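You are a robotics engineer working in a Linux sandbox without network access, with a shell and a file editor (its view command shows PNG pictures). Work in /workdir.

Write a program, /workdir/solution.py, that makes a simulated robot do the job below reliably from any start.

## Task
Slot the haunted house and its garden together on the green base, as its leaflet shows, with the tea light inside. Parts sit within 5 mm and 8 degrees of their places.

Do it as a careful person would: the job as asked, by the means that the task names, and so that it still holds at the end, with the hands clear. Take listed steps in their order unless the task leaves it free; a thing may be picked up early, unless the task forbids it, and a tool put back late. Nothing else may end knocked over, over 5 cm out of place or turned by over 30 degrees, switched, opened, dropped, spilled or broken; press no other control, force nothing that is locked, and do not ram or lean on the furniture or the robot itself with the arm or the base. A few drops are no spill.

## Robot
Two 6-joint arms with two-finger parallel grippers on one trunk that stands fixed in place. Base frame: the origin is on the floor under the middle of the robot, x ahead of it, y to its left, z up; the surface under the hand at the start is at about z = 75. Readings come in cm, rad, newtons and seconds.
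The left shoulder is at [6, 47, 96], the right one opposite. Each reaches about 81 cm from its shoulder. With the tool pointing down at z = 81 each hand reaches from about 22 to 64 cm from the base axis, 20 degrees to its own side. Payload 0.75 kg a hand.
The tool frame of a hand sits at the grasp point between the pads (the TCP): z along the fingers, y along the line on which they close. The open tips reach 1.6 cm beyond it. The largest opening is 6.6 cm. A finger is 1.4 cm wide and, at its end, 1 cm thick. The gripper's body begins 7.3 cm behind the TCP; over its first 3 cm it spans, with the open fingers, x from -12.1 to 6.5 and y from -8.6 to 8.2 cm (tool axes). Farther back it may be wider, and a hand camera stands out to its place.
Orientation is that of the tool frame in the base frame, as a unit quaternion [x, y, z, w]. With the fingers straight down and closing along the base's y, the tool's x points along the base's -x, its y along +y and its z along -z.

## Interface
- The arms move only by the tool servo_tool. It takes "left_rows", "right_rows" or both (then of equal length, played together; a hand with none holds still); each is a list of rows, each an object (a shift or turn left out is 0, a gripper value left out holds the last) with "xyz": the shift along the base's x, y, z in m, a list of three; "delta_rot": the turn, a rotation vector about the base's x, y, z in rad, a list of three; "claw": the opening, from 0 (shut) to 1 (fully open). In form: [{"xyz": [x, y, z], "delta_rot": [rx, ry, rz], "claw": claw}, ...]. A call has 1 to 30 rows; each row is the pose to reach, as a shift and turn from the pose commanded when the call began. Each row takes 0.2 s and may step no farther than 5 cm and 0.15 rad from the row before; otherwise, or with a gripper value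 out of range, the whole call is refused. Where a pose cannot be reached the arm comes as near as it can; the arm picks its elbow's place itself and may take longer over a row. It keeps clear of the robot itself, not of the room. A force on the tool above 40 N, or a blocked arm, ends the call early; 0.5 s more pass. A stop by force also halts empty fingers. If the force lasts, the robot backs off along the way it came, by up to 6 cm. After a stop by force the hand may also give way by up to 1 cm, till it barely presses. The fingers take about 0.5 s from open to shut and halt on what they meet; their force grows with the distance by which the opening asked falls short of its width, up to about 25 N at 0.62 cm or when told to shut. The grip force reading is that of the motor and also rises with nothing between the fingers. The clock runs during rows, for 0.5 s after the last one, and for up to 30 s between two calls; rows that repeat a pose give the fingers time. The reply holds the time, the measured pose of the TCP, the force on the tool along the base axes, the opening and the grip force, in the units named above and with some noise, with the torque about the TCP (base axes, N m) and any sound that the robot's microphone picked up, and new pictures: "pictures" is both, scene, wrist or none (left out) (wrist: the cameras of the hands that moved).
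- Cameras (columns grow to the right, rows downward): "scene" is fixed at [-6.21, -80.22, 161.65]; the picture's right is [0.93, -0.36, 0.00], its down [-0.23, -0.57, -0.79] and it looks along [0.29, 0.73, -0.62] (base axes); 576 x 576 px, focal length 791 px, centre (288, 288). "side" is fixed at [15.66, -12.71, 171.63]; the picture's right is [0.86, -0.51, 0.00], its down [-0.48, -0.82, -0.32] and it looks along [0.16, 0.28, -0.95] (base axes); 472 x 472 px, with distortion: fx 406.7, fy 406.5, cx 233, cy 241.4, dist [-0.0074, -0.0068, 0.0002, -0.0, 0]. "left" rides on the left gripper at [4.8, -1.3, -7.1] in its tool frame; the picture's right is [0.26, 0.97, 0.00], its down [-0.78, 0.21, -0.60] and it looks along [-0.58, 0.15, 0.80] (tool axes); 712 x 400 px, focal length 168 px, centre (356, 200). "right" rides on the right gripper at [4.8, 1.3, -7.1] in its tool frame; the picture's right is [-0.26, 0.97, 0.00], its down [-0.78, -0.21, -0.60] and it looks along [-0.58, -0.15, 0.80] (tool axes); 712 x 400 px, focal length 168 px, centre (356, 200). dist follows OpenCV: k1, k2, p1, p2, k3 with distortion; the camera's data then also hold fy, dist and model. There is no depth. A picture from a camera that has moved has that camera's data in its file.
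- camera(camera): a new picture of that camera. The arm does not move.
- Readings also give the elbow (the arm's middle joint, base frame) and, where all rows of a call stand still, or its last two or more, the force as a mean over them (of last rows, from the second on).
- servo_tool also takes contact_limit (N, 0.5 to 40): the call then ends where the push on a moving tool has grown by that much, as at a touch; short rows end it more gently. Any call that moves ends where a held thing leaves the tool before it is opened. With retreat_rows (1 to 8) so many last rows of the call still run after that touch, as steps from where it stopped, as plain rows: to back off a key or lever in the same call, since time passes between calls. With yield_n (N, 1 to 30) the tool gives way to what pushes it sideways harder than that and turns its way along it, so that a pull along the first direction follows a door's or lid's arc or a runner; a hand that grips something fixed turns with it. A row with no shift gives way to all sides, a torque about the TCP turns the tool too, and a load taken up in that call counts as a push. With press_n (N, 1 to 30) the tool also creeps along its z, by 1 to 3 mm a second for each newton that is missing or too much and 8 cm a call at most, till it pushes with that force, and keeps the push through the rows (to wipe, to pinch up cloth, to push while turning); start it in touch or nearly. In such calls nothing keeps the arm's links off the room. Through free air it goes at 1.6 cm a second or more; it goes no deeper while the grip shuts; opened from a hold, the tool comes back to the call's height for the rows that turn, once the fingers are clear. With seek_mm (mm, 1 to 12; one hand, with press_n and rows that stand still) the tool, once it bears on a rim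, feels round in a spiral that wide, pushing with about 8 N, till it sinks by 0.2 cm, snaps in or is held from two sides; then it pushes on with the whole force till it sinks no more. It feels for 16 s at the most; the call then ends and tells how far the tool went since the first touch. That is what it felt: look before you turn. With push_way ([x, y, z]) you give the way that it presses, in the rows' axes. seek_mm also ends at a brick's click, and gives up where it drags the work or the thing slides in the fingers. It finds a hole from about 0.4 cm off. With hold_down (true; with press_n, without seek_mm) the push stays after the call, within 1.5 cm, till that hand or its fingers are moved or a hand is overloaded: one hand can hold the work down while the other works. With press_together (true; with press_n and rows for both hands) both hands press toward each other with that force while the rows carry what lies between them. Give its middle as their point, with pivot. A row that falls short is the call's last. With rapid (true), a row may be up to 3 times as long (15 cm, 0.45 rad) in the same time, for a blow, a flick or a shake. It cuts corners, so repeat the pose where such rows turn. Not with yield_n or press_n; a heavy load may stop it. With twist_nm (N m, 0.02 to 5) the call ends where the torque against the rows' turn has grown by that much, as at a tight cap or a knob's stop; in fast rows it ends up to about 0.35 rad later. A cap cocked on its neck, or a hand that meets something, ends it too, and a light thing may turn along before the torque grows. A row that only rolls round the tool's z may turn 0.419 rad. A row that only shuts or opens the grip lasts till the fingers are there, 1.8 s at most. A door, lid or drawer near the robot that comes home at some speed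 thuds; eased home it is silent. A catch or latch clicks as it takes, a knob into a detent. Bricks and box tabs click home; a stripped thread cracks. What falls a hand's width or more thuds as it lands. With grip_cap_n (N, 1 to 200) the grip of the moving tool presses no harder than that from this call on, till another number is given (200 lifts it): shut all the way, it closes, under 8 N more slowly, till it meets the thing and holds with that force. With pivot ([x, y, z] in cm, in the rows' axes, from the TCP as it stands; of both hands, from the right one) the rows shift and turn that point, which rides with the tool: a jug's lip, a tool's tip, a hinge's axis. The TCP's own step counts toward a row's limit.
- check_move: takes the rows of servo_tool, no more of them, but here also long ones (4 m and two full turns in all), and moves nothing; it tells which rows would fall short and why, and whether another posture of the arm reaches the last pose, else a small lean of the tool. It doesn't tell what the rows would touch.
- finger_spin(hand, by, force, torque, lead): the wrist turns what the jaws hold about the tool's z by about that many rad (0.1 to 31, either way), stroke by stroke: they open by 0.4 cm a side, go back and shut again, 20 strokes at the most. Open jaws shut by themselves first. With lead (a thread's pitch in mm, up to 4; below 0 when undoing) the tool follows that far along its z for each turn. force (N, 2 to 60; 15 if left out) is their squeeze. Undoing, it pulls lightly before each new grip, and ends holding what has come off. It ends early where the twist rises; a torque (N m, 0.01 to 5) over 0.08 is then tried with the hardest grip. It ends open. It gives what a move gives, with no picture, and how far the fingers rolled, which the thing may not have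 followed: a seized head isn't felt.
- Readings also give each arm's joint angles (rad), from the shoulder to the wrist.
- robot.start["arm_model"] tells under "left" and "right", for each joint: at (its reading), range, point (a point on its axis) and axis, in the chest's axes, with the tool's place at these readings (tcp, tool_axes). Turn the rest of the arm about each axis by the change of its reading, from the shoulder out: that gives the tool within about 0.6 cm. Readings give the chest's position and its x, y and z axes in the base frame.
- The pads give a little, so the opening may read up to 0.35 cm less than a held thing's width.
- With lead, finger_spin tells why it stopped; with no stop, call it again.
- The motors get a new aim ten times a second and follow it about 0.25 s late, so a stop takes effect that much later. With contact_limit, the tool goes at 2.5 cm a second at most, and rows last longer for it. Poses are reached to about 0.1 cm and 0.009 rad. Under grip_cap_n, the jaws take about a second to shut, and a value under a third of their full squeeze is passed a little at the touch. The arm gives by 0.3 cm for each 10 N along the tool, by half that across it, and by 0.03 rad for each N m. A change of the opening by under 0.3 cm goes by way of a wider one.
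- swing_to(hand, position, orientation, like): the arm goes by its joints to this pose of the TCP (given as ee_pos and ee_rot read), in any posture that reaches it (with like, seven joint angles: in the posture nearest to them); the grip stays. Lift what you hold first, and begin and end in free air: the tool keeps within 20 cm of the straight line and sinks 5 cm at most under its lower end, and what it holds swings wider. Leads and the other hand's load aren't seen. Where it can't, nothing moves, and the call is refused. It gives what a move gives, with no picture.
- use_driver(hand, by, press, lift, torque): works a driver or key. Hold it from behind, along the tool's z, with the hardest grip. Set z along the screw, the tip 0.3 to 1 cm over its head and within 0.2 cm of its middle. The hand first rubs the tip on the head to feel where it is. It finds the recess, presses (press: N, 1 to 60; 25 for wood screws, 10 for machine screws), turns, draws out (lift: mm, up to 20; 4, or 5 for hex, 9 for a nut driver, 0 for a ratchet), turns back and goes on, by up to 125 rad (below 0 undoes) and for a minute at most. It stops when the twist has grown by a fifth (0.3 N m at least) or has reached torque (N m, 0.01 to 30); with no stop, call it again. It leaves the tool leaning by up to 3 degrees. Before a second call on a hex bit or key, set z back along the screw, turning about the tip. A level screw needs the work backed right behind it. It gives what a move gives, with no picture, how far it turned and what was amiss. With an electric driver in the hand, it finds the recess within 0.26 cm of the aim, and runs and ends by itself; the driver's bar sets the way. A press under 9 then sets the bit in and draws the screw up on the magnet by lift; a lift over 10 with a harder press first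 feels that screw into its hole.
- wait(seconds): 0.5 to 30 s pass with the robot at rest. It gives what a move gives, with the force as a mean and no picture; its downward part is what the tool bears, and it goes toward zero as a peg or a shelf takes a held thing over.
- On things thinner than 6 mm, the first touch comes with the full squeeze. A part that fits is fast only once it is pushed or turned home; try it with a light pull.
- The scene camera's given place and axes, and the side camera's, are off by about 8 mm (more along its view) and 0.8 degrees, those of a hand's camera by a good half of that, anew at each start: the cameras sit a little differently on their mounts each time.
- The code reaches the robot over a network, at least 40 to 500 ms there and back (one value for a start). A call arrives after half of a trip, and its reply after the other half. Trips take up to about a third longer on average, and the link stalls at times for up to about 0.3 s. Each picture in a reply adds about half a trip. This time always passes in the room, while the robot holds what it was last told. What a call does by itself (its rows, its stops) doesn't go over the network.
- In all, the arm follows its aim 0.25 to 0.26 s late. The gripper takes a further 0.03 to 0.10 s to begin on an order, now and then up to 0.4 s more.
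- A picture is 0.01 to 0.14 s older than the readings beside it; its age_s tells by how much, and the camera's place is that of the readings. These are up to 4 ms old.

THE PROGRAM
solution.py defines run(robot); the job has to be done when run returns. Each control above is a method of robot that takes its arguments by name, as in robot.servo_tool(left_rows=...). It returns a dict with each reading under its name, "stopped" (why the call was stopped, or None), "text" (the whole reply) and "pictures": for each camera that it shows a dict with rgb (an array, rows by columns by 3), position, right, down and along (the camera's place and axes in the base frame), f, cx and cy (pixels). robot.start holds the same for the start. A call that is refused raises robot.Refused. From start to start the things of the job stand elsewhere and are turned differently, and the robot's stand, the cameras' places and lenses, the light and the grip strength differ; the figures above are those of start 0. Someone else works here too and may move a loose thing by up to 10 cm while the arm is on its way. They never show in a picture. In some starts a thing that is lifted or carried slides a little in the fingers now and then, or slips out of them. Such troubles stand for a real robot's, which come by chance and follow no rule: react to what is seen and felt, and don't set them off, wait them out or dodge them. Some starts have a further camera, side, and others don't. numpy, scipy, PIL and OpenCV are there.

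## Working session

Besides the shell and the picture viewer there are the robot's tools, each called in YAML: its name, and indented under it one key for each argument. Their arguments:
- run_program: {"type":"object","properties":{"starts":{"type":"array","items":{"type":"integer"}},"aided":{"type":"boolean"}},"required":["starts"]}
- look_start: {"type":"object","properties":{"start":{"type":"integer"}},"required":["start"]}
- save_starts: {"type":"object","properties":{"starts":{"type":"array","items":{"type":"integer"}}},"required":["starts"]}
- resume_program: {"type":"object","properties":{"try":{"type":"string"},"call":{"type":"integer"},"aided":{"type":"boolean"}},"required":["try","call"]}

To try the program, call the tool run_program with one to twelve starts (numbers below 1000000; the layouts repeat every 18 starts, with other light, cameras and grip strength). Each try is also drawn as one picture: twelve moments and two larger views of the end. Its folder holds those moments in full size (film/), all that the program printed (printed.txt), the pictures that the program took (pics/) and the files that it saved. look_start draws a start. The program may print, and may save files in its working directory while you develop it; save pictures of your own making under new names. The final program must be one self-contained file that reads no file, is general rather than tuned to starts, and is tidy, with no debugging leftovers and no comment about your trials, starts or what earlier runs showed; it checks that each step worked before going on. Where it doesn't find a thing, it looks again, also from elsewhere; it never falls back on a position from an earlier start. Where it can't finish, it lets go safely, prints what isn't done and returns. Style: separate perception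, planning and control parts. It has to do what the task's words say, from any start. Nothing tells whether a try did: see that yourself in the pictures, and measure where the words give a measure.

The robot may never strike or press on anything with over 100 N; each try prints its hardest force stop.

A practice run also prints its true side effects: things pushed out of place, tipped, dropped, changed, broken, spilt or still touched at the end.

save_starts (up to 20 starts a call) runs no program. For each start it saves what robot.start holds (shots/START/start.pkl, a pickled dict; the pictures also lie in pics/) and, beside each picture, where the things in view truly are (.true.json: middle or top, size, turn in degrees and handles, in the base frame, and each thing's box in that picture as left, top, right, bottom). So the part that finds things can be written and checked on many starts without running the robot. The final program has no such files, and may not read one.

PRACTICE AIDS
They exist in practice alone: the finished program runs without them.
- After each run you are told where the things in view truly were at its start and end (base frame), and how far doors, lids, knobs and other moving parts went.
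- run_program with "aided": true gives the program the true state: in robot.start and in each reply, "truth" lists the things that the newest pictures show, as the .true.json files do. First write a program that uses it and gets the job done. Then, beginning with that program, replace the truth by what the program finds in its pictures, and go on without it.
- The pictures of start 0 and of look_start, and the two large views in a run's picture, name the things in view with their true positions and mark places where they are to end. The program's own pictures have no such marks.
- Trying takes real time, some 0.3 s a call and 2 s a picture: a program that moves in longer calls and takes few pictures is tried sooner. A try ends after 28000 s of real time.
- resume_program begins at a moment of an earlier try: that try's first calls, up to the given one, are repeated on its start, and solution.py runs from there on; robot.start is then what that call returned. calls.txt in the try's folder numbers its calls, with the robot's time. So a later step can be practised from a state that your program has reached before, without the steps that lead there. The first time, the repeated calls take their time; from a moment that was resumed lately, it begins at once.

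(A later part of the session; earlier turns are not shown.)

```bash
cd /workdir; cat dev/src/m0_geometry.py dev/src/m1_models.py
```

```text
"""Builds the haunted house kit on its green base, in the order of the leaflet.

The file has five parts: geometry, the models of kit and hands, perception, planning and control,
followed by the job that ties them together. Lengths are in cm, poses are 4 x 4 matrices and a
twist is a shift followed by a rotation vector.
"""

import copy
import functools
import itertools
from dataclasses import dataclass, replace

import cv2
import numpy as np
from scipy.ndimage import gaussian_filter, gaussian_filter1d
from scipy.spatial import ConvexHull, cKDTree
from scipy.spatial.transform import Rotation

# ==================================================================================================
# Geometry
# ==================================================================================================

UP = np.array([0.0, 0.0, 1.0])


def pose(x=0.0, y=0.0, z=0.0, yaw=0.0, pitch=0.0, roll=0.0):
    """A pose from a position and turns about z, the new y and the new x, in degrees."""
    result = np.eye(4)
    result[:3, 3] = x, y, z
    if yaw or pitch or roll:
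        result[:3, :3] = Rotation.from_euler("ZYX", [yaw, pitch, roll], degrees=True).as_matrix()
    return result


def from_twist(twist):
    result = np.eye(4)
    result[:3, :3] = cv2.Rodrigues(np.array(twist[3:], float))[0]
    result[:3, 3] = twist[:3]
    return result


def to_twist(motion):
    return np.r_[motion[:3, 3], Rotation.from_matrix(motion[:3, :3]).as_rotvec()]


def inverse(frame):
    result = np.eye(4)
    result[:3, :3] = frame[:3, :3].T
    result[:3, 3] = -frame[:3, :3].T @ frame[:3, 3]
    return result


def apply(frame, points):
    return np.asarray(points) @ frame[:3, :3].T + frame[:3, 3]


def moved(frame, shift):
    """The pose shifted along the base's axes."""
    result = frame.copy()
    result[:3, 3] += shift
    return result


def skew(vectors):
    """The matrices of the cross product with these vectors."""
    return np.cross(np.eye(3), np.asarray(vectors)[..., None, :])


def adjoint(frame):
    """Carries a twist from the frame's own axes and origin to those of its parent."""
    turn = frame[:3, :3]
    return np.block([[turn, skew(frame[:3, 3]) @ turn], [np.zeros((3, 3)), turn]])


def unit(vectors):
    return vectors / (np.linalg.norm(vectors, axis=-1, keepdims=True) + 1e-12)


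def angle_between(first, second):
    """In degrees."""
    return float(np.degrees(np.arccos(np.clip(unit(first) @ unit(second), -1, 1))))


def spread(shift, turn):
    """The six deviations of a pose, from shifts in cm and turns in degrees (one or three each)."""
    return np.r_[np.broadcast_to(shift, 3), np.radians(np.broadcast_to(turn, 3))]


class Solid:
    """A rigid piece made of flat faces, each (corners, material, layer).

    Corners run counterclockwise as seen from outside. A higher layer is painted over a lower one.
    """

    def __init__(self, faces, convex=False):
        loops = [np.asarray(face[0], float) for face in faces]
        self.convex = convex
        self.corners = np.concatenate(loops)
        self.first = np.cumsum([0] + [len(loop) for loop in loops])
        self.material = np.array([face[1] for face in faces])
        self.layer = np.array([face[2] for face in faces])
        self.centre = np.array([loop.mean(0) for loop in loops])
        self.normal = unit(np.array([np.cross(loop, np.roll(loop, -1, 0)).sum(0) for loop in loops]))
        self.offset = (self.normal * self.centre).sum(1)
        self._sample_edges(loops)

    def _sample_edges(self, loops, pitch=0.25):
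        points, steps, owners = [], [], []
        for index, loop in enumerate(loops):
            for start, end in zip(loop, np.roll(loop, -1, 0)):
                count = max(1, round(np.linalg.norm(end - start) / pitch))
                points.append(start + np.outer((np.arange(count) + 0.5) / count, end - start))
                steps.append(np.tile((end - start) / count, (count, 1)))
                owners.append(np.full(count, index))
        self.edge_point, self.edge_step = np.concatenate(points), np.concatenate(steps)
        self.edge_face = np.concatenate(owners)

    def surface(self, pitch, margin=0.0):
        """Points spread over the faces, with the index of the face that shows at each."""
        points, owners = [np.zeros((0, 3))], [np.zeros(0, int)]
        for index, normal in enumerate(self.normal):
            loop = self.corners[self.first[index]:self.first[index + 1]]
            along = unit(loop[1] - loop[0])
            axes = np.array([along, np.cross(normal, along)])
            flat = ((loop - self.centre[index]) @ axes.T).astype(np.float32)
            grid = [np.arange(np.ceil(low / pitch), high / pitch) * pitch
                    for low, high in zip(flat.min(0), flat.max(0))]
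            inside = [spot for spot in itertools.product(*grid)
                      if cv2.pointPolygonTest(flat, tuple(map(float, spot)), True) >= margin]
            if inside:
                points.append(self.centre[index] + np.array(inside) @ axes)
                owners.append(np.full(len(inside), index))
        points, owners = np.concatenate(points), np.concatenate(owners)
        for index in np.flatnonzero(self.layer == DECAL_LAYER):
            loop = self.corners[self.first[index]:self.first[index + 1]]
            inward = np.cross(self.normal[index], np.roll(loop, -1, 0) - loop)
            within = (((points[:, None] - loop) * inward).sum(2) > 0).all(1)
            owners[within & (np.abs(points @ self.normal[index] - self.offset[index]) < 0.01)] = index
        return points, owners

    def distance(self, points):
        """A lower bound of the distance to a convex solid; negative inside it."""
        return (points @ self.normal.T - self.offset).max(-1)


SIDE_LAYER, CAP_LAYER, DECAL_LAYER = range(3)


def loft(rings, material, caps=None, decals=(), frame=np.eye(4), convex=True):
    """The solid through loops of equal length that run counterclockwise about its direction."""
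    rings = [apply(frame, ring) for ring in rings]
    faces = [([low[k - 1], low[k], high[k], high[k - 1]], material, SIDE_LAYER)
             for low, high in zip(rings, rings[1:]) for k in range(len(low))]
    caps = material if caps is None else caps
    faces += [(rings[0][::-1], caps, CAP_LAYER), (rings[-1], caps, CAP_LAYER)]
    faces += [(apply(frame, loop), paint, DECAL_LAYER) for loop, paint in decals]
    return Solid(faces, convex)


def level(outline, z):
    return np.c_[np.asarray(outline, float), np.full(len(outline), z)]


def rectangle(x0, x1, y0, y1):
    x0, x1 = sorted((x0, x1))
    y0, y1 = sorted((y0, y1))
    return np.array([(x0, y0), (x1, y0), (x1, y1), (x0, y1)], float)


def arc(x, y, radius, start=0.0, end=360.0, count=16):
    angles = np.radians(np.linspace(start, end, count, endpoint=end - start < 360))
    return np.c_[x + radius * np.cos(angles), y + radius * np.sin(angles)]


def box(x0, x1, y0, y1, z0, z1, material, frame=np.eye(4)):
    return loft([level(rectangle(x0, x1, y0, y1), z) for z in (z0, z1)], material, frame=frame)


def lathe(profile, material, count=16):
    """The solid of revolution about z through (radius, height) pairs."""
    swell = 1 / np.cos(np.pi / count / 1.5)
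    return loft([level(arc(0, 0, swell * radius, count=count), z) for radius, z in profile], material)


# ==================================================================================================
# Models of the kit and of the hands
# ==================================================================================================

TABLE_Z = 75.0
SIDES = ("left", "right")

# OPEN stands for whatever the models don't cover, HIDDEN for the robot's own bulk.
(OPEN, HIDDEN, FINGER, GREEN, SAND, SLOT, BURNT, RECESS, PINE, OAK, DOWEL, PURPLE, YELLOW, MOON, ORANGE,
 BARK, BLACK, GREY, WHITE, SLATE, FLAME, STEM, PAPER) = range(23)
COLOURS = np.array([
    (170, 165, 160), (70, 64, 58), (80, 72, 64), (150, 175, 96), (235, 212, 160), (42, 32, 22),
    (95, 65, 45), (84, 63, 49), (235, 192, 140), (190, 150, 102), (160, 128, 90), (145, 86, 134),
    (260, 196, 82), (290, 250, 112), (240, 122, 55), (145, 97, 63), (75, 62, 55), (152, 140, 130),
    (255, 235, 216), (70, 62, 58), (300, 240, 150), (120, 115, 45), (270, 250, 232)], np.float32)

PLY = 0.3
BOARD = 1.5
TAB_DEPTH = 1.0
MOUTH = 0.57
PLATE_AXES = np.array([[0, 0, 1, 0], [1, 0, 0, 0], [0, 1, 0, 0], [0, 0, 0, 1]], float)


@dataclass
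class Shape:
    """What a thing looks like and how it may be held.

    A plate stands in its own y-z plane with its shoulders at z = 0. `pinches` are the (y, z) places
    for the finger tips on its face, and `waists` the (y, z, width) places for a grip on its edges.
    `foot` is the half width and the lowest z of what goes into a slot. `rests` are the ways in which
    it may lie on a level surface, as the turn about its y in degrees. `width` is what the fingers span.
    """

    solids: list
    kind: str = "fixture"
    pinches: tuple = ()
    waists: tuple = ()
    foot: tuple = (0.0, 0.0)
    rests: tuple = (0,)
    width: float = PLY

    @property
    def round(self):
        return self.kind in ("light", "pumpkin")

    def __post_init__(self):
        self.corners = np.concatenate([solid.corners for solid in self.solids])
        self.centre = (self.corners.min(0) + self.corners.max(0)) / 2
        points = np.concatenate([solid.edge_point for solid in self.solids] +
                                [solid.surface(0.5)[0] for solid in self.solids] + [self.corners])
        self.points = points[np.unique(np.round(points / 0.3), axis=0, return_index=True)[1]]
        self.radius = np.linalg.norm(self.corners - self.centre, axis=1).max()

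    def skin(self):
        """Samples of the surface as rows of point, normal, material and area; rare colours count more."""
        pitch, rows = self.radius / (5 if self.round else 11), []
        for solid in self.solids:
            points, faces = solid.surface(pitch, 0.02)
            rows.append(np.c_[points, solid.normal[faces], solid.material[faces],
                              np.full(len(faces), pitch ** 2)])
        rows = np.concatenate(rows)
        for material in np.unique(rows[:, 6]):
            rows[rows[:, 6] == material, 7] /= max(np.mean(rows[:, 6] == material), 0.03) ** 0.35
        return rows[rows[:, 6] != OPEN]


def resting(shape, tip, yaw=0.0):
    """The pose of a shape, tipped over by so many degrees, with its centre over the origin."""
    turn = pose(yaw=yaw, pitch=tip)
    x, y, _ = apply(turn, shape.centre)
    return moved(turn, [-x, -y, -apply(turn, shape.corners)[:, 2].min()])


def mirrored(*pieces):
    """The whole outline from the pieces of its right half, which run from bottom to top."""
    half = np.concatenate([np.asarray(piece, float).reshape(-1, 2) for piece in pieces])
    return np.r_[half, (half * [-1, 1])[::-1][half[::-1, 0] > 1e-6]]


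def tab(half_width, middle=0.0):
    """The outline of a chamfered tab; of one in the middle, only the right half."""
    right = np.array([(half_width - 0.15, -TAB_DEPTH), (half_width, -0.75), (half_width, 0)])
    return np.r_[right[::-1] * [-1, 1], right] + [middle, 0] if middle else right


def window(middle, half_width, bottom, top):
    return np.r_[[(middle - half_width, bottom), (middle + half_width, bottom)],
                 arc(middle, top - half_width, half_width, 0, 180, 7)]


def plywood(outline, paint, decals=(), frame=np.eye(4)):
    """A plate cut from plywood, painted alike on both faces and burnt at the edges."""
    both = [(level(loop, PLY / 2), colour) for loop, colour in decals]
    both += [(level(loop, -PLY / 2)[::-1], colour) for loop, colour in decals]
    return loft([level(outline, z) for z in (-PLY / 2, PLY / 2)], BURNT, paint, both,
                frame @ PLATE_AXES, convex=False)


def plate(outline, paint, decals, pinches, waists):
    lowest = outline[:, 1].min()
    foot = np.abs(outline[outline[:, 1] < lowest + 0.5, 0]).max(), lowest
    return Shape([plywood(outline, paint, decals)], "plate", pinches, waists, foot, (90, 0))


def plates():
    """The flat parts of the kit."""
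    gable = [(5.2, 0), (5.2, 6.2), (4.42, 6.83), (4.19, 6.3), (4.19, 3.1), (3.81, 3.1), (3.81, 6.3),
             (3.58, 6.85), (3.58, 7.51), (0, 10.4)]
    gable_pinches = ((0, 8.2), (1.6, 7.2), (-1.6, 7.2))
    pickets = [[(y + 0.35, 2.1), (y + 0.35, 2.55), (y, 3.0), (y - 0.35, 2.55), (y - 0.35, 2.1)]
               for y in (3.85, 2.75, 1.65, 0.55)]
    both = (-1, 1)
    return {
        "rear wall": plate(
            mirrored(tab(2.2), gable), PURPLE,
            [(window(1.72 * s, 0.82, 2.58, 5.4), YELLOW) for s in both],
            gable_pinches, ((0, -0.55, 4.4),)),
        "door wall": plate(
            mirrored(tab(0.8, 2.4), gable), PURPLE,
            [(window(2.52 * s, 0.62, 2.16, 4.62), YELLOW) for s in both] +
            [(window(0, 1.12, 0.04, 4.05), ORANGE), (arc(0, 7.0, 1.12), YELLOW)],
            gable_pinches, ((2.4, -0.55, 1.6), (-2.4, -0.55, 1.6))),
        "side wall": plate(
            mirrored([(2.78, 0), (3.01, 0.55), (3.01, 3.1), (3.39, 3.1), (3.39, 0.55), (3.62, 0),
                      (4.4, 0), (4.4, 6.6)]), PURPLE,
            [(window(1.1 * s, 0.68, 2.17, 5.05), YELLOW) for s in both], ((0, 4.7),), ()),
        "fence": plate(
            mirrored(tab(2.8), [(4.2, 0)], *pickets), WHITE,
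            [(rectangle(1.1 * k - 0.2, 1.1 * k + 0.2, 0.75, 1.6), OPEN) for k in range(-3, 4)],
            ((0, 1.2),), ((0, -0.5, 5.6),)),
        "moon": plate(
            mirrored(tab(1.0), [(1.5, 0), (0.38, 0.8)], arc(0, 8.8, 2.31, -80.5, 90, 14)), MOON,
            [(mirrored([(1.48, 0), (0.38, 0.8)]), BLACK), (rectangle(-0.38, 0.38, 0.8, 6.5), BLACK)],
            ((0, 8.6),), ((0, 8.8, 4.6),)),
        "forked tree": plate(
            mirrored(tab(1.2), [(1.7, 0), (0.85, 0.8), (0.8, 4.42), (2.0, 6.3), (3.05, 7.25),
                                (2.8, 7.6), (2.1, 7.0), (2.03, 8.25), (2.8, 9.25), (2.55, 9.5),
                                (1.97, 8.95), (1.87, 9.8), (1.32, 9.8), (1.6, 6.85), (0.45, 5.15),
                                (0.19, 4.8), (0.19, 2.2)]), BARK, [],
            ((0, 3.4), (1.75, 6.3), (-1.75, 6.3)), ((0, 3.5, 1.6),)),
        "tall tree": plate(
            mirrored([(0.19, 2.2), (0.19, 0.55), (0.42, 0), (1.7, 0), (0.84, 0.85), (0.7, 5.58),
                      (2.45, 6.7), (2.9, 8.8), (2.38, 8.92), (2.03, 7.05), (0.52, 6.08),
                      (0.1, 10.8)]), BARK, [], ((0, 7.4), (0, 8.4)), ((0, 4.6, 1.55),)),
        "ghost": plate(
            mirrored(tab(1.4), [(2.0, 0), (1.6, 2.22), (2.2, 3.2)], arc(0, 4.2, 1.41, -23, 90, 7)),
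            WHITE, [(arc(0, 3.5, 0.3, count=8), BLACK)] +
            [(arc(0.5 * s, 4.45, 0.24, count=8), BLACK) for s in both], ((0, 3.6),), ((0, 4.2, 2.8),)),
        "gate": plate(
            mirrored(tab(1.64), [(2.2, 0)], arc(0, 2.4, 2.21, 0, 90, 7)), ORANGE,
            [(rectangle(0.7 * k - 0.12, 0.7 * k + 0.12, 0.6, top), BLACK)
             for k, top in zip(range(-2, 3), (3.15, 3.65, 3.8, 3.65, 3.15))],
            ((0, 2.9),), ((0, 2.0, 4.4),)),
        "gravestone": plate(
            mirrored(tab(0.8), [(1.4, 0)], arc(0, 2.4, 1.41, 0, 90, 6)), GREY,
            [(rectangle(-0.15, 0.15, 1.15, 3.0), BLACK), (rectangle(-0.7, 0.7, 2.15, 2.45), BLACK)],
            ((0, 2.0),), ((0, 2.0, 2.8),)),
        "bat": plate(
            mirrored([(0.19, 0.78), (0.19, 0.35), (0.38, 0), (0.62, 0), (0.68, 1.3), (1.3, 1.68),
                      (1.9, 1.45), (2.25, 2.0), (2.9, 2.02), (2.45, 3.27), (1.5, 3.0), (0.6, 2.48),
                      (0.5, 3.2), (0.2, 2.8)]), BLACK, [],
            ((0, 2.05), (1.25, 1.6), (-1.25, 1.6)), ((0, 0.6, 1.3),)),
    }


RIDGE = 0.386
CREST = 1.8
EAVES = 4.89


def roof():
    """Two slabs, a keel and a notched crest. The ridge runs along y, with the origin under it."""
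    slabs = [loft([level([(0, 0), (6.05, -EAVES), (6.24, -4.656), (0, RIDGE)], z) for z in (-4.6, 4.6)],
                  SLATE, BURNT, frame=pose(yaw=yaw) @ PLATE_AXES) for yaw in (90, -90)]
    keel = loft([level(rectangle(-0.85, 0.85, -y, y), z) for y, z in ((2.4, -1.75), (2.95, -0.7))], DOWEL)
    crest = plywood(mirrored([(3.2, -0.1), (3.2, CREST), (0.42, CREST), (0.19, CREST - 0.55),
                              (0.19, CREST - 1.0)]), ORANGE, frame=pose(z=RIDGE))
    return Shape(slabs + [keel, crest], "roof", ((0, RIDGE + 0.35),))


def tea_light():
    return Shape([lathe([(1.9, 0), (1.9, 1.8)], WHITE, 24),
                  lathe([(0.25, 2.1), (0.42, 2.7), (0.3, 3.3), (0.06, 4.0)], FLAME, 8)],
                 "light", ((0, 1.3), (0, 1.6)), width=3.8)


PEG = 0.8


def pumpkin():
    """The origin is where the peg leaves the body."""
    return Shape([lathe([(0.5, 0), (1.15, 0.3), (1.38, 0.95), (1.32, 1.5), (1.02, 2.05)], ORANGE),
                  lathe([(0.16, -PEG), (0.29, -0.6), (0.29, 0.02)], DOWEL, 8),
                  lathe([(0.2, 2.03), (0.17, 2.8)], STEM, 8)],
                 "pumpkin", ((0, 1.1),), foot=(0.29, -PEG), rests=(0, 48, 110), width=2.76)


def board(half_x, half_y, paint, sides, decals):
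    """A slab with its origin in the middle of its top."""
    outline = rectangle(-half_x, half_x, -half_y, half_y)
    return Shape([loft([level(outline, z) for z in (-BOARD, 0)], sides, paint,
                       [(level(loop, 0), colour) for loop, colour in decals])])


def slot_marks(slots, width):
    """The dark openings of slots, each given as (x, y, half the length of the tab that it takes)."""
    lip = width / 2 - 0.12
    return [(rectangle(x - width / 2, x + width / 2, y - half - lip, y + half + lip), SLOT)
            for x, y, half in slots]


SLOTS = {
    "base": ((6.4, -10.3, 1.0), (6.2, 0, 2.2), (4.3, 10, 1.2), (1.0, -10.3, 1.4), (-0.2, 2.4, 0.8),
             (-0.2, -2.4, 0.8), (-2.8, 10, 0.8), (-7.4, 7.8, 2.8), (-7.4, -7.8, 2.8), (-7.4, 0, 1.64)),
    "wall rack": ((10.5, 0, 2.2), (6.3, 2.4, 0.8), (6.3, -2.4, 0.8), (2.1, 0, 4.4), (-2.1, 0, 4.4),
                  (-6.3, 0, 2.8), (-10.5, 0, 2.8)),
    "garden rack": ((8.8, 0, 1.0), (4.6, 4.2, 1.2), (4.6, -4.4, 1.7), (0.4, 4.2, 1.64), (0.4, -4.0, 1.4),
                    (-3.8, 4.2, 0.8), (-3.8, -3.8, 0.68)),
}
HOLES = {"base": ((-3.9, 4.2), (-3.9, -5.2)), "wall rack": (), "garden rack": ((-8.6, 3.0), (-8.6, -3.0))}
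RECESS_DEPTH = 0.4
LEAFLET_LEAN = 31.0


def fixtures():
    holes = {name: [(arc(x, y, 0.46 if name == "base" else 0.34, count=10), SLOT) for x, y in spots]
             for name, spots in HOLES.items()}
    path = [([(-8.95, -1.9), (-0.33, -0.97), (-0.33, 0.97), (-8.95, 1.9)], SAND)]
    recess = [(arc(3, 0, 2.03, count=24), RECESS)]
    return {
        "base": board(8.97, 13.47, GREEN, SLOT,
                      path + recess + holes["base"] + slot_marks(SLOTS["base"], MOUTH)),
        "wall rack": board(12.55, 6.0, OAK, DOWEL, slot_marks(SLOTS["wall rack"], 0.36)),
        "garden rack": board(10.8, 8.0, PINE, DOWEL,
                             holes["garden rack"] + slot_marks(SLOTS["garden rack"], 0.36)),
        "leaflet": Shape([box(0, 0.3, -21, 21, 0, 28.6, PAPER, pose(pitch=LEAFLET_LEAN))]),
    }


def kit():
    """The shape of every thing by its name."""
    shapes = {**fixtures(), **plates(), "roof": roof(), "tea light": tea_light(), "pumpkin": pumpkin()}
    for name in ("side wall", "fence", "pumpkin"):
        shapes["first " + name] = shapes["second " + name] = shapes.pop(name)
    return shapes


SHAPES = kit()

# The rack in which each plate comes, and its place there.
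RACKED = {
    "rear wall": ("wall rack", pose(10.5, 0)),
    "door wall": ("wall rack", pose(6.3, 0)),
    "first side wall": ("wall rack", pose(2.1, 0, -TAB_DEPTH)),
    "second side wall": ("wall rack", pose(-2.1, 0, -TAB_DEPTH)),
    "first fence": ("wall rack", pose(-6.3, 0)),
    "second fence": ("wall rack", pose(-10.5, 0)),
    "moon": ("garden rack", pose(8.8, 0)),
    "forked tree": ("garden rack", pose(4.6, 4.2)),
    "tall tree": ("garden rack", pose(4.6, -4.4, -TAB_DEPTH)),
    "gate": ("garden rack", pose(0.4, 4.2)),
    "ghost": ("garden rack", pose(0.4, -4.0)),
    "gravestone": ("garden rack", pose(-3.8, 4.2)),
    "bat": ("garden rack", pose(-3.8, -3.8, -0.9)),
}

# The steps of the leaflet: each part with its place on the base, whose x points to its rear.
STEPS = {
    "tea light": pose(3, 0, -RECESS_DEPTH),
    "door wall": pose(-0.2, 0),
    "rear wall": pose(6.2, 0),
    "first side wall": pose(3, -4, yaw=90),
    "second side wall": pose(3, 4, yaw=90),
    "roof": pose(3, 0, 10.4, yaw=90),
    "bat": pose(3, 0, 10.4 + RIDGE + CREST - 1.78),
    "forked tree": pose(4.3, 10),
    "tall tree": pose(4.3, 10, yaw=90),
    "gravestone": pose(-2.8, 10),
    "ghost": pose(1.0, -10.3),
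    "moon": pose(6.4, -10.3),
    "gate": pose(-7.4, 0),
    "first fence": pose(-7.4, -7.8),
    "second fence": pose(-7.4, 7.8),
    "first pumpkin": pose(-3.9, 4.2),
    "second pumpkin": pose(-3.9, -5.2),
}

# How far above its place a part first meets what guides it in, if not by the length of a tab.
ENTRY = {"tea light": RECESS_DEPTH, "first side wall": 6.85, "second side wall": 6.85, "roof": 1.8, "bat": 1.78,
         "tall tree": 5.3, "first pumpkin": PEG, "second pumpkin": PEG}

# The hand, in its tool frame. A finger is given by rows of z, its two x and its inner and outer y.
MAX_GAP = 6.6
TIP = np.array([0.35, 0.0, 1.63])
FINGER_TIP = ((-1.5, -1.233, 1.47, 0.3, 1.5), (1.63, -0.138, 0.837, 0.0, 0.194))
FINGER_NECK = ((-5.5, -2.8, 3.3, 0.1, 2.75), (-1.5, -1.28, 1.55, 0.25, 1.56))
FINGER_ROOT = ((-7.3, -2.4, 2.6, 0.2, 2.9), (-5.5, -2.8, 3.3, 0.1, 2.75))


def finger(rows, sign, material):
    return loft([level(rectangle(x0, x1, sign * y0, sign * y1), z) for z, x0, x1, y0, y1 in rows], material)


FINGERS = {sign: (finger(FINGER_TIP, sign, FINGER), finger(FINGER_NECK, sign, HIDDEN),
                  finger(FINGER_ROOT, sign, HIDDEN)) for sign in (-1, 1)}
PALM = (box(-3.6, 3.6, -8.4, 8.4, -10.9, -7.3, HIDDEN),
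        box(-12.1, -3.6, -4.5, 4.5, -15.0, -9.5, HIDDEN),
        box(-3.6, 3.6, -3.6, 3.6, -23.0, -10.9, HIDDEN))
CAMERA_HOUSING = {"left": box(3.0, 6.5, -3.2, 0.2, -9.8, -6.9, HIDDEN),
                  "right": box(3.0, 6.5, -0.2, 3.2, -9.8, -6.9, HIDDEN)}
CAMERA_MOUNT = {"left": from_twist([4.8, -1.3, -7.1, -0.5440, -0.4188, 1.2640]),
                "right": from_twist([4.8, 1.3, -7.1, -0.4489, -0.5823, 1.7595])}
FOREARM = box(-3.5, 3.5, -3.5, 3.5, -3.0, 33.0, HIDDEN)
STAND = box(-20.0, 17.7, -62.0, 62.0, 60.0, 83.7, HIDDEN)


def finger_solids(gap):
    """The pieces of both fingers with their poses in the tool frame."""
    return [(solid, pose(y=sign * gap / 2)) for sign in (-1, 1) for solid in FINGERS[sign]]


class Chain:
    """The kinematics of one arm, whose last three axes meet in the wrist."""

    JOINTS = [0, 1, 3, 4, 5, 6]

    def __init__(self, model, chest):
        self.home = np.array(model["at"])[self.JOINTS]
        self.limits = np.array(model["range"])[self.JOINTS]
        self.point = np.array(model["point"])[self.JOINTS] + chest
        self.axis = unit(np.array(model["axis"])[self.JOINTS])
        self.tool = pose(*(np.array(model["tcp"]) + chest))
        self.tool[:3, :3] = Rotation.from_matrix(np.array(model["tool_axes"]).T).as_matrix()
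        self.shoulder, self.elbow, self.wrist = self.point[[1, 2, 4]]

    def links(self, joints):
        """How far each link has moved from its pose in the model."""
        motion, result = np.eye(4), []
        for axis, point, angle in zip(self.axis, self.point, joints - self.home):
            turn = from_twist(np.r_[0, 0, 0, axis * angle])
            turn[:3, 3] = point - turn[:3, :3] @ point
            motion = motion @ turn
            result.append(motion)
        return result

    def forward(self, joints):
        return self.links(joints)[-1] @ self.tool

    def twists(self, joints):
        """The twist of the tool, about the base's origin, for a turn of each joint."""
        links = np.array(self.links(joints))
        axes = np.einsum("jab,jb->ja", links[:, :3, :3], self.axis)
        points = np.einsum("jab,jb->ja", links[:, :3, :3], self.point) + links[:, :3, 3]
        return np.r_[np.cross(points, axes).T, axes.T]

    def forearm(self, joints):
        """A frame at the elbow whose z points to the wrist."""
        along = unit(self.wrist - self.elbow)
        frame = pose(*self.elbow)
        frame[:3, :3] = np.c_[self.axis[2], np.cross(along, self.axis[2]), along]
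        return self.links(joints)[2] @ frame

    def _turn_onto(self, joint, start, end):
        axis = self.axis[joint]
        return np.arctan2(axis @ skew(start) @ end, start @ end - (axis @ start) * (axis @ end))

    def _turn(self, joint, angle):
        return cv2.Rodrigues(self.axis[joint] * angle)[0]

    def _wrapped(self, joint, change):
        return (self.home[joint] + change + np.pi) % (2 * np.pi) - np.pi

    def solve(self, tool):
        """The joints for a tool pose, elbow up and wrist bent down; None where it is too far."""
        motion = tool @ inverse(self.tool)
        reach = apply(motion, self.wrist) - self.shoulder
        upper, lower = self.elbow - self.shoulder, self.wrist - self.elbow
        cosine = (reach @ reach - upper @ upper - lower @ lower) / (
            2 * np.linalg.norm(upper) * np.linalg.norm(lower))
        if abs(cosine) >= 1:
            return None
        waist = self._turn_onto(0, skew(self.axis[1]) @ UP, reach)
        elbow = np.arccos(cosine) - self._turn_onto(2, upper, lower)
        turn = self._turn(0, waist)
        lift = self._turn_onto(1, upper + self._turn(2, elbow) @ lower, turn.T @ reach)
        rest = (turn @ self._turn(1, lift) @ self._turn(2, elbow)).T @ motion[:3, :3]
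        aim = rest @ self.axis[5]
        pitch = np.arccos(np.clip(aim @ self.axis[3], -1, 1)) - self.home[4]
        roll = self._turn_onto(3, self._turn(4, pitch) @ self.axis[5], aim)
        rest = (self._turn(3, roll) @ self._turn(4, pitch)).T @ rest
        spin = self._turn_onto(5, self.axis[4], rest @ self.axis[4])
        changes = waist, lift, elbow, roll, pitch, spin
        return np.array([self._wrapped(joint, change) for joint, change in enumerate(changes)])
```

```bash
cd /workdir; cat dev/src/m2_perception.py
```

```text
# ==================================================================================================
# Perception
# ==================================================================================================

JOINT_OFFSET = np.radians([0.6, 0.6, 0.6, 1.6, 1.6, 4.5])
JOINT_DRIFT = 0.0015
MOUNT_ERROR = spread(0.3, 0.4)
ON_TABLE = spread((0.5, 0.5, 0.02), (0.05, 0.05, 3))
IN_SLOT = spread((0.02, 0.05, 0.04), (0.5, 1.2, 0.5))
NEAR = 0.4


def eye(side):
    return side + " eye"


def tone(rgb):
    """Log brightness and two log colour ratios."""
    logs = np.log(np.maximum(rgb, 0) + 12)
    return np.stack([logs.mean(-1), logs[..., 0] - logs[..., 1], logs[..., 2] - logs[..., 1]], -1)


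def shaded(materials, rise):
    """The colours of materials on faces whose normals have this upward part."""
    return COLOURS[materials] * (0.62 + 0.38 * np.maximum(rise, -0.2))[..., None]


def lens_of(picture):
    return (float(picture["f"]), np.array([picture["cx"], picture["cy"]]) - 0.5,
            np.array(picture["rgb"].shape[1::-1]))


class View:
    """The picture of one hand's camera, or a planned one, with the readings that belong to it."""

    def __init__(self, world, side, picture=None):
        self.side, self.joints, self.gaps = side, dict(world.joints), dict(world.gaps)
        self.focal, self.middle, self.size = world.lens[side]
        self.rgb = None if picture is None else world.balanced(side, picture["rgb"].astype(np.float32))

    def project(self, points):
        return points[..., :2] / np.maximum(points[..., 2:], NEAR) * self.focal + self.middle

    def holds(self, pixels, margin=0):
        return ((pixels >= margin) & (pixels <= self.size - 1 - margin)).all(-1)

    def sample(self, pixels):
        pixels = pixels.astype(np.float32)
        return cv2.remap(self.rgb, pixels[..., 0], pixels[..., 1], cv2.INTER_LINEAR,
                         borderMode=cv2.BORDER_REPLICATE)


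class World:
    """A Kalman filter over the poses of all things, the arms' joint errors and the camera mounts.

    Each thing has a pose in its parent: the table (None), another thing or a hand.
    """

    def __init__(self, start):
        chest = np.round(start["chest position"])
        self.chains = {side: Chain(start["arm_model"][side], chest) for side in SIDES}
        self.lens = {side: lens_of(start["pictures"][side]) for side in SIDES}
        self.joints, self.gaps, self.seen_at = {}, {}, {}
        self.parent, self.local, self.gain = {}, {}, {}
        self.offset = {side: np.zeros(6) for side in SIDES}
        self.drift = {side: np.zeros(6) for side in SIDES}
        names = [*SIDES, *(side + " drift" for side in SIDES), *map(eye, SIDES), *SHAPES]
        self.index = {name: slice(6 * k, 6 * k + 6) for k, name in enumerate(names)}
        self.cov = np.zeros((6 * len(names), 6 * len(names)))
        for side in SIDES:
            self.loosen(side, JOINT_OFFSET)
            self.loosen(side + " drift", np.full(6, JOINT_DRIFT))
            self.put(eye(side), side, CAMERA_MOUNT[side], MOUNT_ERROR)
        self.read(start)

    def copy(self):
        twin = copy.copy(self)
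        for name in ("parent", "local", "offset", "drift", "cov", "joints", "gaps"):
            setattr(twin, name, getattr(self, name).copy())
        return twin

    def adopt(self, twin):
        self.__dict__.update(twin.__dict__)

    def read(self, reply):
        for side in SIDES:
            self.joints[side] = np.array(reply[side + "_joint angles"])[Chain.JOINTS]
            self.gaps[side] = reply[side + "_finger_gap"]

    def balanced(self, side, rgb):
        """A picture with its camera's exposure and cast taken out, as judged by the base's green."""
        pixels = rgb[::3, ::3].reshape(-1, 3)
        red, green, blue = pixels.T
        lawn = pixels[(green > 70) & (green > 1.06 * red) & (green > 1.45 * blue) & (green < 2.4 * blue)]
        if len(lawn) > 400:
            gain = COLOURS[GREEN] / np.median(lawn, axis=0)
            self.gain[side] = 0.6 * self.gain.get(side, gain) + 0.4 * gain
        return rgb * self.gain.get(side, np.float32(1))

    def things(self):
        return [name for name in SHAPES if name in self.local]

    def held(self, side):
        return next((name for name in self.things() if self.parent[name] == side), None)

    def supposing(self, side, joints):
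        """A copy of the world in which an arm has truly got to these joints."""
        twin = self.copy()
        twin.joints[side] = joints - self.error(side)
        return twin

    def put(self, name, parent, local, doubt, about=np.eye(4)):
        """Sets a pose afresh, with deviations along the axes of the frame `about` in the thing."""
        self.parent[name], self.local[name] = parent, local
        self.cov[self.index[name], :] = self.cov[:, self.index[name]] = 0
        self.loosen(name, doubt, about)

    def loosen(self, name, doubt, about=np.eye(4)):
        carry = adjoint(about)
        self.cov[self.index[name], self.index[name]] += carry @ np.diag(doubt ** 2) @ carry.T

    def attach(self, name, parent):
        """Gives a thing another parent and leaves it where it is."""
        rows, span = self.relative_rows(name, parent), self.index[name]
        self.parent[name], self.local[name] = parent, self.within(name, parent)
        self.cov[span, :] = rows @ self.cov
        self.cov[:, span] = self.cov @ rows.T

    def forget(self, name):
        self.local.pop(name, None)
        self.parent.pop(name, None)

    def age(self):
        """Lets the part of the joint errors that depends on posture fade with the arms' travel."""
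        for side in SIDES:
            travel = np.abs(self.joints[side] - self.seen_at.get(side, self.joints[side]))
            keep = np.exp(-travel.max() / 0.4) * np.where(travel > 0, 0.93, 0.99)
            rows = self.index[side + " drift"]
            self.drift[side] = self.drift[side] * keep
            self.cov[rows, :] *= keep[:, None]
            self.cov[:, rows] *= keep
            self.loosen(side + " drift", JOINT_DRIFT * np.sqrt(1 - keep ** 2))
            self.seen_at[side] = self.joints[side]

    def error(self, side):
        """What has to be added to an arm's joint readings."""
        return self.offset[side] + self.drift[side]

    def true_joints(self, side, view=None):
        return (view or self).joints[side] + self.error(side)

    def frame(self, name, view=None):
        """The pose in the base frame, now or at the time of a view."""
        if name is None:
            return np.eye(4)
        if name in SIDES:
            return self.chains[name].forward(self.true_joints(name, view))
        return self.frame(self.parent[name], view) @ self.local[name]

    def within(self, name, other, view=None):
        return inverse(self.frame(other, view)) @ self.frame(name, view)

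    def _twist_rows(self, name, view):
        rows = np.zeros((6, len(self.cov)))
        while name is not None and name not in SIDES:
            rows[:, self.index[name]] = adjoint(self.frame(name, view))
            name = self.parent[name]
        if name is not None:
            twists = self.chains[name].twists(self.true_joints(name, view))
            rows[:, self.index[name]] = rows[:, self.index[name + " drift"]] = twists
        return rows

    def relative_rows(self, name, other, view=None):
        """How the state moves a thing, in its own frame, as seen from another."""
        rows = self._twist_rows(name, view) - self._twist_rows(other, view)
        return adjoint(inverse(self.frame(name, view))) @ rows

    def nudge(self, change):
        for side in SIDES:
            self.offset[side] = self.offset[side] + change[self.index[side]]
            self.drift[side] = self.drift[side] + change[self.index[side + " drift"]]
        for name in self.local:
            self.local[name] = self.local[name] @ from_twist(change[self.index[name]])

    def absorb(self, rows, twist, information):
        """Takes in a fitted relative twist, which already honours the prior, and its information."""
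        gain = self.cov @ rows.T
        prior = rows @ gain + 1e-12 * np.eye(6)
        self.nudge(gain @ np.linalg.solve(prior, twist))
        self.cov = self.cov - gain @ np.linalg.solve(np.eye(6) + information @ prior, information) @ gain.T
        self.cov = (self.cov + self.cov.T) / 2

    def solids(self, name, view=None):
        """The solids of a thing or of a hand's fingers, with their poses in its frame."""
        if name in SIDES:
            return finger_solids((view or self).gaps[name])
        return [(solid, np.eye(4)) for solid in SHAPES[name].solids]

    def scene(self, view):
        """All that the camera of a view may see, as (name, solid, pose in the base frame)."""
        items = [(None, STAND, np.eye(4))]
        for name in [*self.things(), *SIDES]:
            frame = self.frame(name, view)
            items += [(name, solid, frame @ local) for solid, local in self.solids(name, view)]
        for side in SIDES:
            if side != view.side:
                frame = self.frame(side, view)
                items += [(side, solid, frame) for solid in (*PALM, CAMERA_HOUSING[side])]
                items.append((side, FOREARM, self.chains[side].forearm(self.true_joints(side, view))))
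        return items


def clipped(loop):
    """The part of a polygon, in a camera's frame, that lies in front of the camera."""
    kept = []
    for start, end in zip(np.roll(loop, 1, 0), loop):
        if (start[2] > NEAR) != (end[2] > NEAR):
            kept.append(start + (end - start) * (NEAR - start[2]) / (end[2] - start[2]))
        if end[2] > NEAR:
            kept.append(end)
    return np.array(kept)


def render(view, camera, items, pixels, fineness=3):
    """For each pixel: the index of the item that shows there (or -1), its material, rise and depth."""
    item_at, material = np.full(len(pixels), -1), np.full(len(pixels), OPEN)
    rise, depth = np.ones(len(pixels)), np.full(len(pixels), np.inf)
    rays = np.c_[(pixels - view.middle) / view.focal, np.ones(len(pixels))]
    to_camera = inverse(camera)
    for index, (_, solid, frame) in enumerate(items):
        relative = to_camera @ frame
        corners = apply(relative, solid.corners)
        if corners[:, 2].max() <= NEAR:
            continue
        whole, flat = corners[:, 2].min() > NEAR, view.project(corners)
        chosen = np.arange(len(pixels))
        if whole:
            (left, top), (right, bottom) = flat.min(0), flat.max(0)
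            chosen = np.flatnonzero((pixels[:, 0] >= left) & (pixels[:, 0] <= right) &
                                    (pixels[:, 1] >= top) & (pixels[:, 1] <= bottom))
        if not len(chosen):
            continue
        origin = pixels[chosen].min(0) - 1
        cells = np.round((pixels[chosen] - origin) * fineness).astype(int)
        canvas = np.zeros(cells.max(0)[::-1] + 2, np.uint8)
        lens = inverse(relative)[:3, 3]
        height = solid.normal @ lens - solid.offset
        order = np.lexsort((-np.linalg.norm(solid.centre - lens, axis=1) * (solid.layer == SIDE_LAYER),
                            solid.layer))
        for face in order[height[order] > 0]:
            span = slice(solid.first[face], solid.first[face + 1])
            loop = flat[span] if whole else clipped(corners[span])
            if len(loop):
                loop = loop if whole else view.project(loop)
                cv2.fillPoly(canvas, [np.round((loop - origin) * fineness * 8).astype(np.int32)],
                             int(face) + 1, shift=3)
        faces = canvas[cells[:, 1], cells[:, 0]].astype(int) - 1
        chosen, faces = chosen[faces >= 0], faces[faces >= 0]
        slope = -((solid.normal @ relative[:3, :3].T)[faces] * rays[chosen]).sum(1)
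        distance = np.clip(height[faces] / np.maximum(slope, 1e-6), corners[:, 2].min(), corners[:, 2].max())
        nearer = distance < depth[chosen]
        chosen, faces = chosen[nearer], faces[nearer]
        depth[chosen], item_at[chosen], material[chosen] = distance[nearer], index, solid.material[faces]
        rise[chosen] = (solid.normal @ frame[2, :3])[faces]
    return item_at, material, rise, depth


@dataclass
class Edges:
    """Points on the visible edges of one thing, and the colours expected on their two sides."""

    pixel: np.ndarray
    normal: np.ndarray
    rows: np.ndarray
    weight: np.ndarray
    colour: np.ndarray
    known: np.ndarray


PROBES = np.array([-1.9, -1.1, -0.4, 0.4, 1.1, 1.9])


def visible_edges(world, view, name):
    """Where the model expects clear edges of a thing; `rows` tells how its twist shifts each."""
    items, camera = world.scene(view), world.frame(eye(view.side), view)
    to_camera, pieces = inverse(camera), []
    for index, (owner, solid, frame) in enumerate(items):
        if owner == name and solid.material[0] != HIDDEN:
            relative = to_camera @ frame
            facing = solid.normal @ inverse(relative)[:3, 3] > solid.offset
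            chosen = facing[solid.edge_face] & (solid.material[solid.edge_face] != OPEN)
            pieces.append(np.c_[apply(relative, solid.edge_point[chosen]),
                                solid.edge_step[chosen] @ relative[:3, :3].T,
                                solid.material[solid.edge_face[chosen]], np.full(chosen.sum(), index)])
    table = np.concatenate(pieces)
    table = table[(table[:, 2] > 1.5) & view.holds(view.project(table[:, :3]), 5)]
    point, step, (own_material, own_item) = table[:, :3], table[:, 3:6], table[:, 6:].T
    pixel = view.project(point)
    run = view.project(point + step / 2) - view.project(point - step / 2)
    normal = unit(np.c_[-run[:, 1], run[:, 0]])
    probes = pixel[:, None] + PROBES[:, None] * normal[:, None]
    item, material, rise, _ = (found.reshape(-1, len(PROBES))
                               for found in render(view, camera, items, probes.reshape(-1, 2)))
    material = np.where(material == PAPER, OPEN, material) if name != "leaflet" else material
    colour = shaded(material, rise)
    steps = np.linalg.norm(np.diff(colour, axis=1), axis=2)
    good = ((item[:, 2] == own_item) & (material[:, 2] == own_material) & (material != HIDDEN).all(1) &
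            (material[:, 2] != material[:, 3]) & (steps[:, 2] > 22) &
            (steps[:, 2] > 1.2 * np.maximum(steps[:, 1], steps[:, 3])))
    pull = np.c_[normal * view.focal, -(normal * (pixel - view.middle)).sum(1)] / point[:, 2:]
    to_thing = inverse(world.frame(name, view)) @ camera
    pull = pull @ to_thing[:3, :3].T
    rows = np.c_[pull, np.cross(apply(to_thing, point), pull)]
    weight = np.minimum(np.linalg.norm(run, axis=1) / 3, 2) * np.clip(steps[:, 2] / 80, 0.3, 1)
    blend = np.array([[0.2, 0.5, 0.3, 0, 0, 0], [0, 0, 0, 0.3, 0.5, 0.2]])
    known = (material != OPEN) @ blend.T > 0.75
    return Edges(pixel[good], normal[good], rows[good], weight[good], (blend @ colour)[good], known[good])


TONE_ERROR = np.array([0.42, 0.17, 0.19])
STEP_ERROR = np.array([0.42, 0.17, 0.2])


def edge_candidates(view, edges, reach, most=4):
    """The offsets along each normal at which the picture has an edge, and how well each fits."""
    offsets = np.arange(-2 * reach - 5, 2 * reach + 6) / 2
    line = edges.pixel[:, None] + offsets[:, None] * edges.normal[:, None]
    along = (edges.normal[:, ::-1] * [1, -1])[:, None]
    profile = sum(view.sample(line + shift * along) for shift in (-0.8, 0, 0.8)) / 3
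    slope = 2 * np.linalg.norm(gaussian_filter1d(profile, 1.2, axis=1, order=1), axis=2)
    before, at, after = slope[:, 3:-5], slope[:, 4:-4], slope[:, 5:-3]
    tones = tone(gaussian_filter1d(profile, 0.8, axis=1))
    misfit = np.stack([tones[:, 1:-7], tones[:, 7:-1]], 2) - tone(edges.colour)[:, None]
    cost = (((misfit / TONE_ERROR) ** 2).sum(3) * edges.known[:, None]).sum(2) / 2
    step_cost = (((misfit[:, :, 0] - misfit[:, :, 1]) / STEP_ERROR) ** 2).sum(2)
    cost += np.where(edges.known.all(1)[:, None], step_cost / 2, cost + 0.5)
    brightness = (profile[:, 4:-4].mean(2) + 40) / 140
    fit = np.exp(-cost / 2) * np.clip((at / brightness - 5) / 14, 0, 1) * ((at > before) & (at >= after))
    place = offsets[4:-4] + 0.25 * (before - after) / np.minimum(before - 2 * at + after, -1e-6)
    best = np.argsort(-fit, axis=1)[:, :most]
    return np.take_along_axis(place, best, 1), np.take_along_axis(fit, best, 1)


EDGE_NOISE = 0.55
CLUTTER = 0.06
INDEPENDENT_EDGES = 45
MODEL_ERROR = np.diag(spread(0.012, 0.05) ** 2)


def fit_twist(edges, places, fits, prior, start, explore):
    """The twist that lays the edges on most of their candidates, by soft matching.

    `places` count from the twist zero. With `explore`, it sets out from many draws of the prior.
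    Returns the twist, its information, how well each edge is matched and the log likelihood.
    """
    rows, weight = edges.rows, edges.weight * min(1.0, INDEPENDENT_EDGES / edges.weight.sum())
    squares = (rows[:, :, None] * rows[:, None]).reshape(len(rows), 36)
    stiffness = np.linalg.inv(prior)
    twists, widths = start[None], [1.0, 0.7, EDGE_NOISE, EDGE_NOISE, EDGE_NOISE]
    if explore:
        draws = np.random.default_rng(0).standard_normal((explore, 6)) @ np.linalg.cholesky(prior).T
        twists, widths = np.r_[twists, draws], [3.0, 2.2, 1.5] + widths
    for width in widths:
        pull = fits * np.exp(-0.5 * ((places - (twists @ rows.T)[..., None]) / width) ** 2)
        total = pull.sum(2) + CLUTTER
        match = 1 - CLUTTER / total
        likelihood = np.log(total / CLUTTER) @ weight - 0.5 * ((twists @ stiffness) * twists).sum(1)
        if width < 2 and len(twists) > 12:
            best = np.argsort(-likelihood)[:max(12, len(twists) // 2)]
            twists, pull, total, match, likelihood = (
                array[best] for array in (twists, pull, total, match, likelihood))
        information = ((match * weight) @ squares).reshape(-1, 6, 6) / width ** 2
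        demand = ((pull * places).sum(2) / total * weight) @ rows / width ** 2
        twists = np.linalg.solve(information + stiffness, demand[..., None])[..., 0]
    best = likelihood.argmax()
    return twists[best], information[best], match[best], likelihood[best]


@dataclass
class Sighting:
    """How many edges of a thing a view should show, and which share of them it does."""

    amount: float = 0.0
    share: float = 0.0

    def __bool__(self):
        return bool(self.amount >= 6 and self.share >= 0.42 + 1.2 / self.amount)


def track(world, view, name):
    """Fits a thing's edges to a view; where they fit, the world learns from it."""
    rows = world.relative_rows(name, eye(view.side), view)
    prior = rows @ world.cov @ rows.T + 1e-12 * np.eye(6)
    gain = world.cov @ rows.T @ np.linalg.inv(prior)
    twist, trial, sighting = np.zeros(6), world, Sighting()
    for attempt in range(5):
        edges = visible_edges(trial, view, name)
        if edges.weight.sum() < 4:
            return Sighting(edges.weight.sum())
        doubt = np.percentile(np.sqrt(((edges.rows @ prior) * edges.rows).sum(1)), 80)
        reach = int(np.clip(2.5 * doubt / (1 + attempt) + 2, 3, 22))
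        places, fits = edge_candidates(view, edges, reach)
        explore = int(min(25 * doubt, 120)) if doubt > 0.8 and attempt < 2 else 0
        fitted, information, match, _ = fit_twist(
            edges, places + (edges.rows @ twist)[:, None], fits, prior, twist, explore)
        shift, twist = np.abs(edges.rows @ (fitted - twist)).mean(), fitted
        sighting = Sighting(edges.weight.sum(), match @ edges.weight / edges.weight.sum())
        if shift < 0.45:
            break
        trial = world.copy()
        trial.nudge(gain @ twist)
    if sighting:
        world.absorb(rows, twist, information @ np.linalg.inv(np.eye(6) + MODEL_ERROR @ information))
    return sighting


BOARDS = ("base", "wall rack", "garden rack")
BENCH = np.array([(17.0, -40.0), (72.0, 52.0)])
COLOUR_SPREAD = np.array([0.34, 0.11, 0.12])


def ground(world, spots):
    """The height of the table, or of the board on it, at these places."""
    spots = np.c_[np.atleast_2d(spots)[:, :2], np.zeros(len(np.atleast_2d(spots)))]
    height = np.full(len(spots), TABLE_Z)
    for name in BOARDS:
        if name in world.local:
            local = apply(inverse(world.frame(name)), spots)[:, :2]
            height[(np.abs(local) < SHAPES[name].corners.max(0)[:2]).all(1)] = TABLE_Z + BOARD
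    return height


class Evidence:
    """How much better than by chance, or by the known things, a material explains each pixel."""

    def __init__(self, world, view):
        self.view, self.maps = view, {}
        self.camera = world.frame(eye(view.side), view)
        self.tones = tone(cv2.GaussianBlur(view.rgb, (0, 0), 0.7))
        cells = np.clip((self.tones - [2.4, -1.6, -1.6]) / COLOUR_SPREAD, 0, 31.9).astype(int)
        counts = np.bincount((cells @ [1024, 32, 1]).ravel(), minlength=32 ** 3).reshape(32, 32, 32)
        density = gaussian_filter(counts / counts.sum(), 0.8)[tuple(np.moveaxis(cells, -1, 0))]
        pixels = np.stack(np.meshgrid(*(np.arange(0, size, 2) + 0.5 for size in view.size)), -1)
        _, material, rise, depth = (
            found.reshape(pixels.shape[:2]).repeat(2, 0).repeat(2, 1)
            for found in render(view, self.camera, world.scene(view), pixels.reshape(-1, 2), 1))
        self.depth = cv2.erode(depth.astype(np.float32), np.ones((3, 3)))
        expected, explained = tone(shaded(material, rise)), 0
        for shift in ((0, 0), (3, 0), (-3, 0), (0, 3), (0, -3)):
            known = np.roll(material != OPEN, shift, (0, 1))
            explained = np.maximum(explained, known * self._density(np.roll(expected, shift, (0, 1))))
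        self.chance = density + explained + 2e-4 + 0.01 * (material == PAPER)

    def _density(self, expected):
        return np.exp(-0.5 * (((self.tones - expected) / COLOUR_SPREAD) ** 2).sum(-1)) / 15.7

    def map(self, material, rise):
        if (material, rise) not in self.maps:
            density = self._density(tone(shaded(material, np.array(rise))))
            self.maps[material, rise] = np.log(0.2 + np.minimum(0.8 * density / self.chance, 12))
        return self.maps[material, rise]

    def weigh(self, skin, rest, shifts, floor=-np.inf):
        """The evidence for a surface in this pose at each of these shifts, and its visible area."""
        points, normals = apply(rest, skin[:, :3]), skin[:, 3:6] @ rest[:3, :3].T
        result = np.zeros((2, len(shifts)))
        looks = np.where(normals[:, 2] > -0.8, 3 * skin[:, 6] + np.round(2 * np.maximum(normals[:, 2], 0)), -1)
        for look in np.unique(looks[looks >= 0]).astype(int):
            chosen = looks == look
            rays = (points[chosen] + (shifts - self.camera[:3, 3])[:, None]).astype(np.float32)
            seen = rays @ self.camera[:3, :3].astype(np.float32)
            pixels = self.view.project(seen)
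            column, row = np.moveaxis(np.clip(pixels + 0.5, 0, self.view.size - 1).astype(int), -1, 0)
            weight = np.maximum(-(unit(rays) * normals[chosen]).sum(2), 0) * skin[chosen, 7]
            weight *= self.view.holds(pixels) & (seen[..., 2] > 2) & (seen[..., 2] < self.depth[row, column] + 0.8)
            evidence = np.maximum(self.map(look // 3, look % 3 / 2)[row, column], floor)
            result += (weight * evidence).sum(1), weight.sum(1)
        return result


def contents(name):
    """The plates that come in a rack, with their places in it."""
    return {plate: place for plate, (rack, place) in RACKED.items() if rack == name}


def full_skin(name):
    """The surface of a thing together with that of its contents."""
    skins = [SHAPES[name].skin]
    for plate, place in contents(name).items():
        skin = SHAPES[plate].skin[::4]
        skins.append(np.c_[apply(place, skin[:, :3]), skin[:, 3:6] @ place[:3, :3].T, skin[:, 6], 12 * skin[:, 7]])
    return np.concatenate(skins)


def thinned(skin, count):
    return skin[np.random.default_rng(0).permutation(len(skin))[:count]]


def likely_poses(world, evidences, name, bounds, most=5):
    """The poses on the bench, within these bounds, in which a thing best explains the colours."""
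    shape, skin, found = SHAPES[name], full_skin(name), []
    pitch = np.clip(shape.radius / 12, 0.3, 1.0)
    spots = np.stack(np.meshgrid(*(np.arange(low, high, pitch) for low, high in bounds.T)), -1).reshape(-1, 2)
    spots = np.c_[spots, np.full(len(spots), TABLE_Z) if name in BOARDS else ground(world, spots)]
    rough = sum(evidence.weigh(thinned(skin, 50), resting(shape, shape.rests[0], yaw), spots[::2], 0)[0]
                for evidence in evidences for yaw in ((0,) if shape.round else (0, 90)))
    near = np.zeros(len(spots), bool)
    for _ in range(4):
        distance = np.linalg.norm(spots - spots[::2][rough.argmax()], axis=1)
        near |= distance < 0.25 * shape.radius + 1.5 * pitch
        rough[distance[::2] < 0.5 * shape.radius + 1] = -1
    skin = thinned(skin, 220)
    for tip in shape.rests:
        for yaw in np.arange(0, 360 if tip or not shape.round else 1, 20 if shape.round else 8):
            rest = resting(shape, tip, yaw)
            total, area = sum(evidence.weigh(skin, rest, spots[near]) for evidence in evidences)
            found += [(total[k], area[k], moved(rest, spots[near][k])) for k in np.argsort(-total)[:8]]
    kept = []
    for total, area, frame in sorted(found, key=lambda entry: -entry[0]):
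        if len(kept) < most and total > 0.1 * area > 0 and all(
                mismatch(shape, frame, other) > 0.4 * shape.radius for other in kept):
            kept.append(frame)
    return kept


def mismatch(shape, first, second):
    """How far two poses of a shape are apart at most, apart from its symmetry."""
    points = shape.corners * [0, 0, 1] if shape.round else shape.corners
    return min(np.linalg.norm(apply(first @ pose(yaw=yaw), points) - apply(second, points), axis=1).max()
               for yaw in ((0,) if shape.kind == "fixture" else (0, 180)))


def lay(world, name, frame, shift=0.3, turn=5.0):
    """Enters a thing as lying at about this pose."""
    shape = SHAPES[name]
    centre = pose(*apply(frame, shape.centre))
    wobble = {"pumpkin": 4.0, "plate": 4.0}.get(shape.kind, 0.08)
    doubt = spread((shift, shift, 0.02 + 0.03 * wobble), (wobble, wobble, turn))
    world.put(name, None, frame, doubt, inverse(frame) @ centre)
    for plate, place in contents(name).items():
        if plate not in world.local:
            world.put(plate, name, place, IN_SLOT)


def find(world, views, name, around=None, radius=13.0):
    """Searches views for a thing, all over the bench or around a place, and enters it if it is there."""
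    shape, blank = SHAPES[name], world.copy()
    for thing in [name, *(plate for plate in contents(name) if world.parent.get(plate) == name)]:
        blank.forget(thing)
    bounds = BENCH if around is None else np.clip(around[:2] + [[-radius], [radius]], *BENCH)
    evidences, best = [Evidence(blank, view) for view in views], (0.0, None)
    for frame in likely_poses(blank, evidences, name, bounds):
        trial = blank.copy()
        lay(trial, name, frame, np.clip(shape.radius / 16, 0.3, 1.0), 12 if shape.round else 4)
        sightings = [track(trial, view, name) for view in views]
        amount = sum(sighting.amount for sighting in sightings)
        matched = sum(sighting.amount * sighting.share for sighting in sightings if sighting)
        for evidence in evidences:
            evidence.camera = trial.frame(eye(evidence.view.side), evidence.view)
        total, area = sum(evidence.weigh(full_skin(name), trial.frame(name), np.zeros((1, 3)))[:, 0]
                          for evidence in evidences)
        if matched > max(0.45 * amount, 4 * shape.radius) and total > 0.3 * area:
            best = max(best, (total * matched / amount, trial), key=lambda entry: entry[0])
    if best[1] is not None:
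        world.adopt(best[1])
    return best[1] is not None
```

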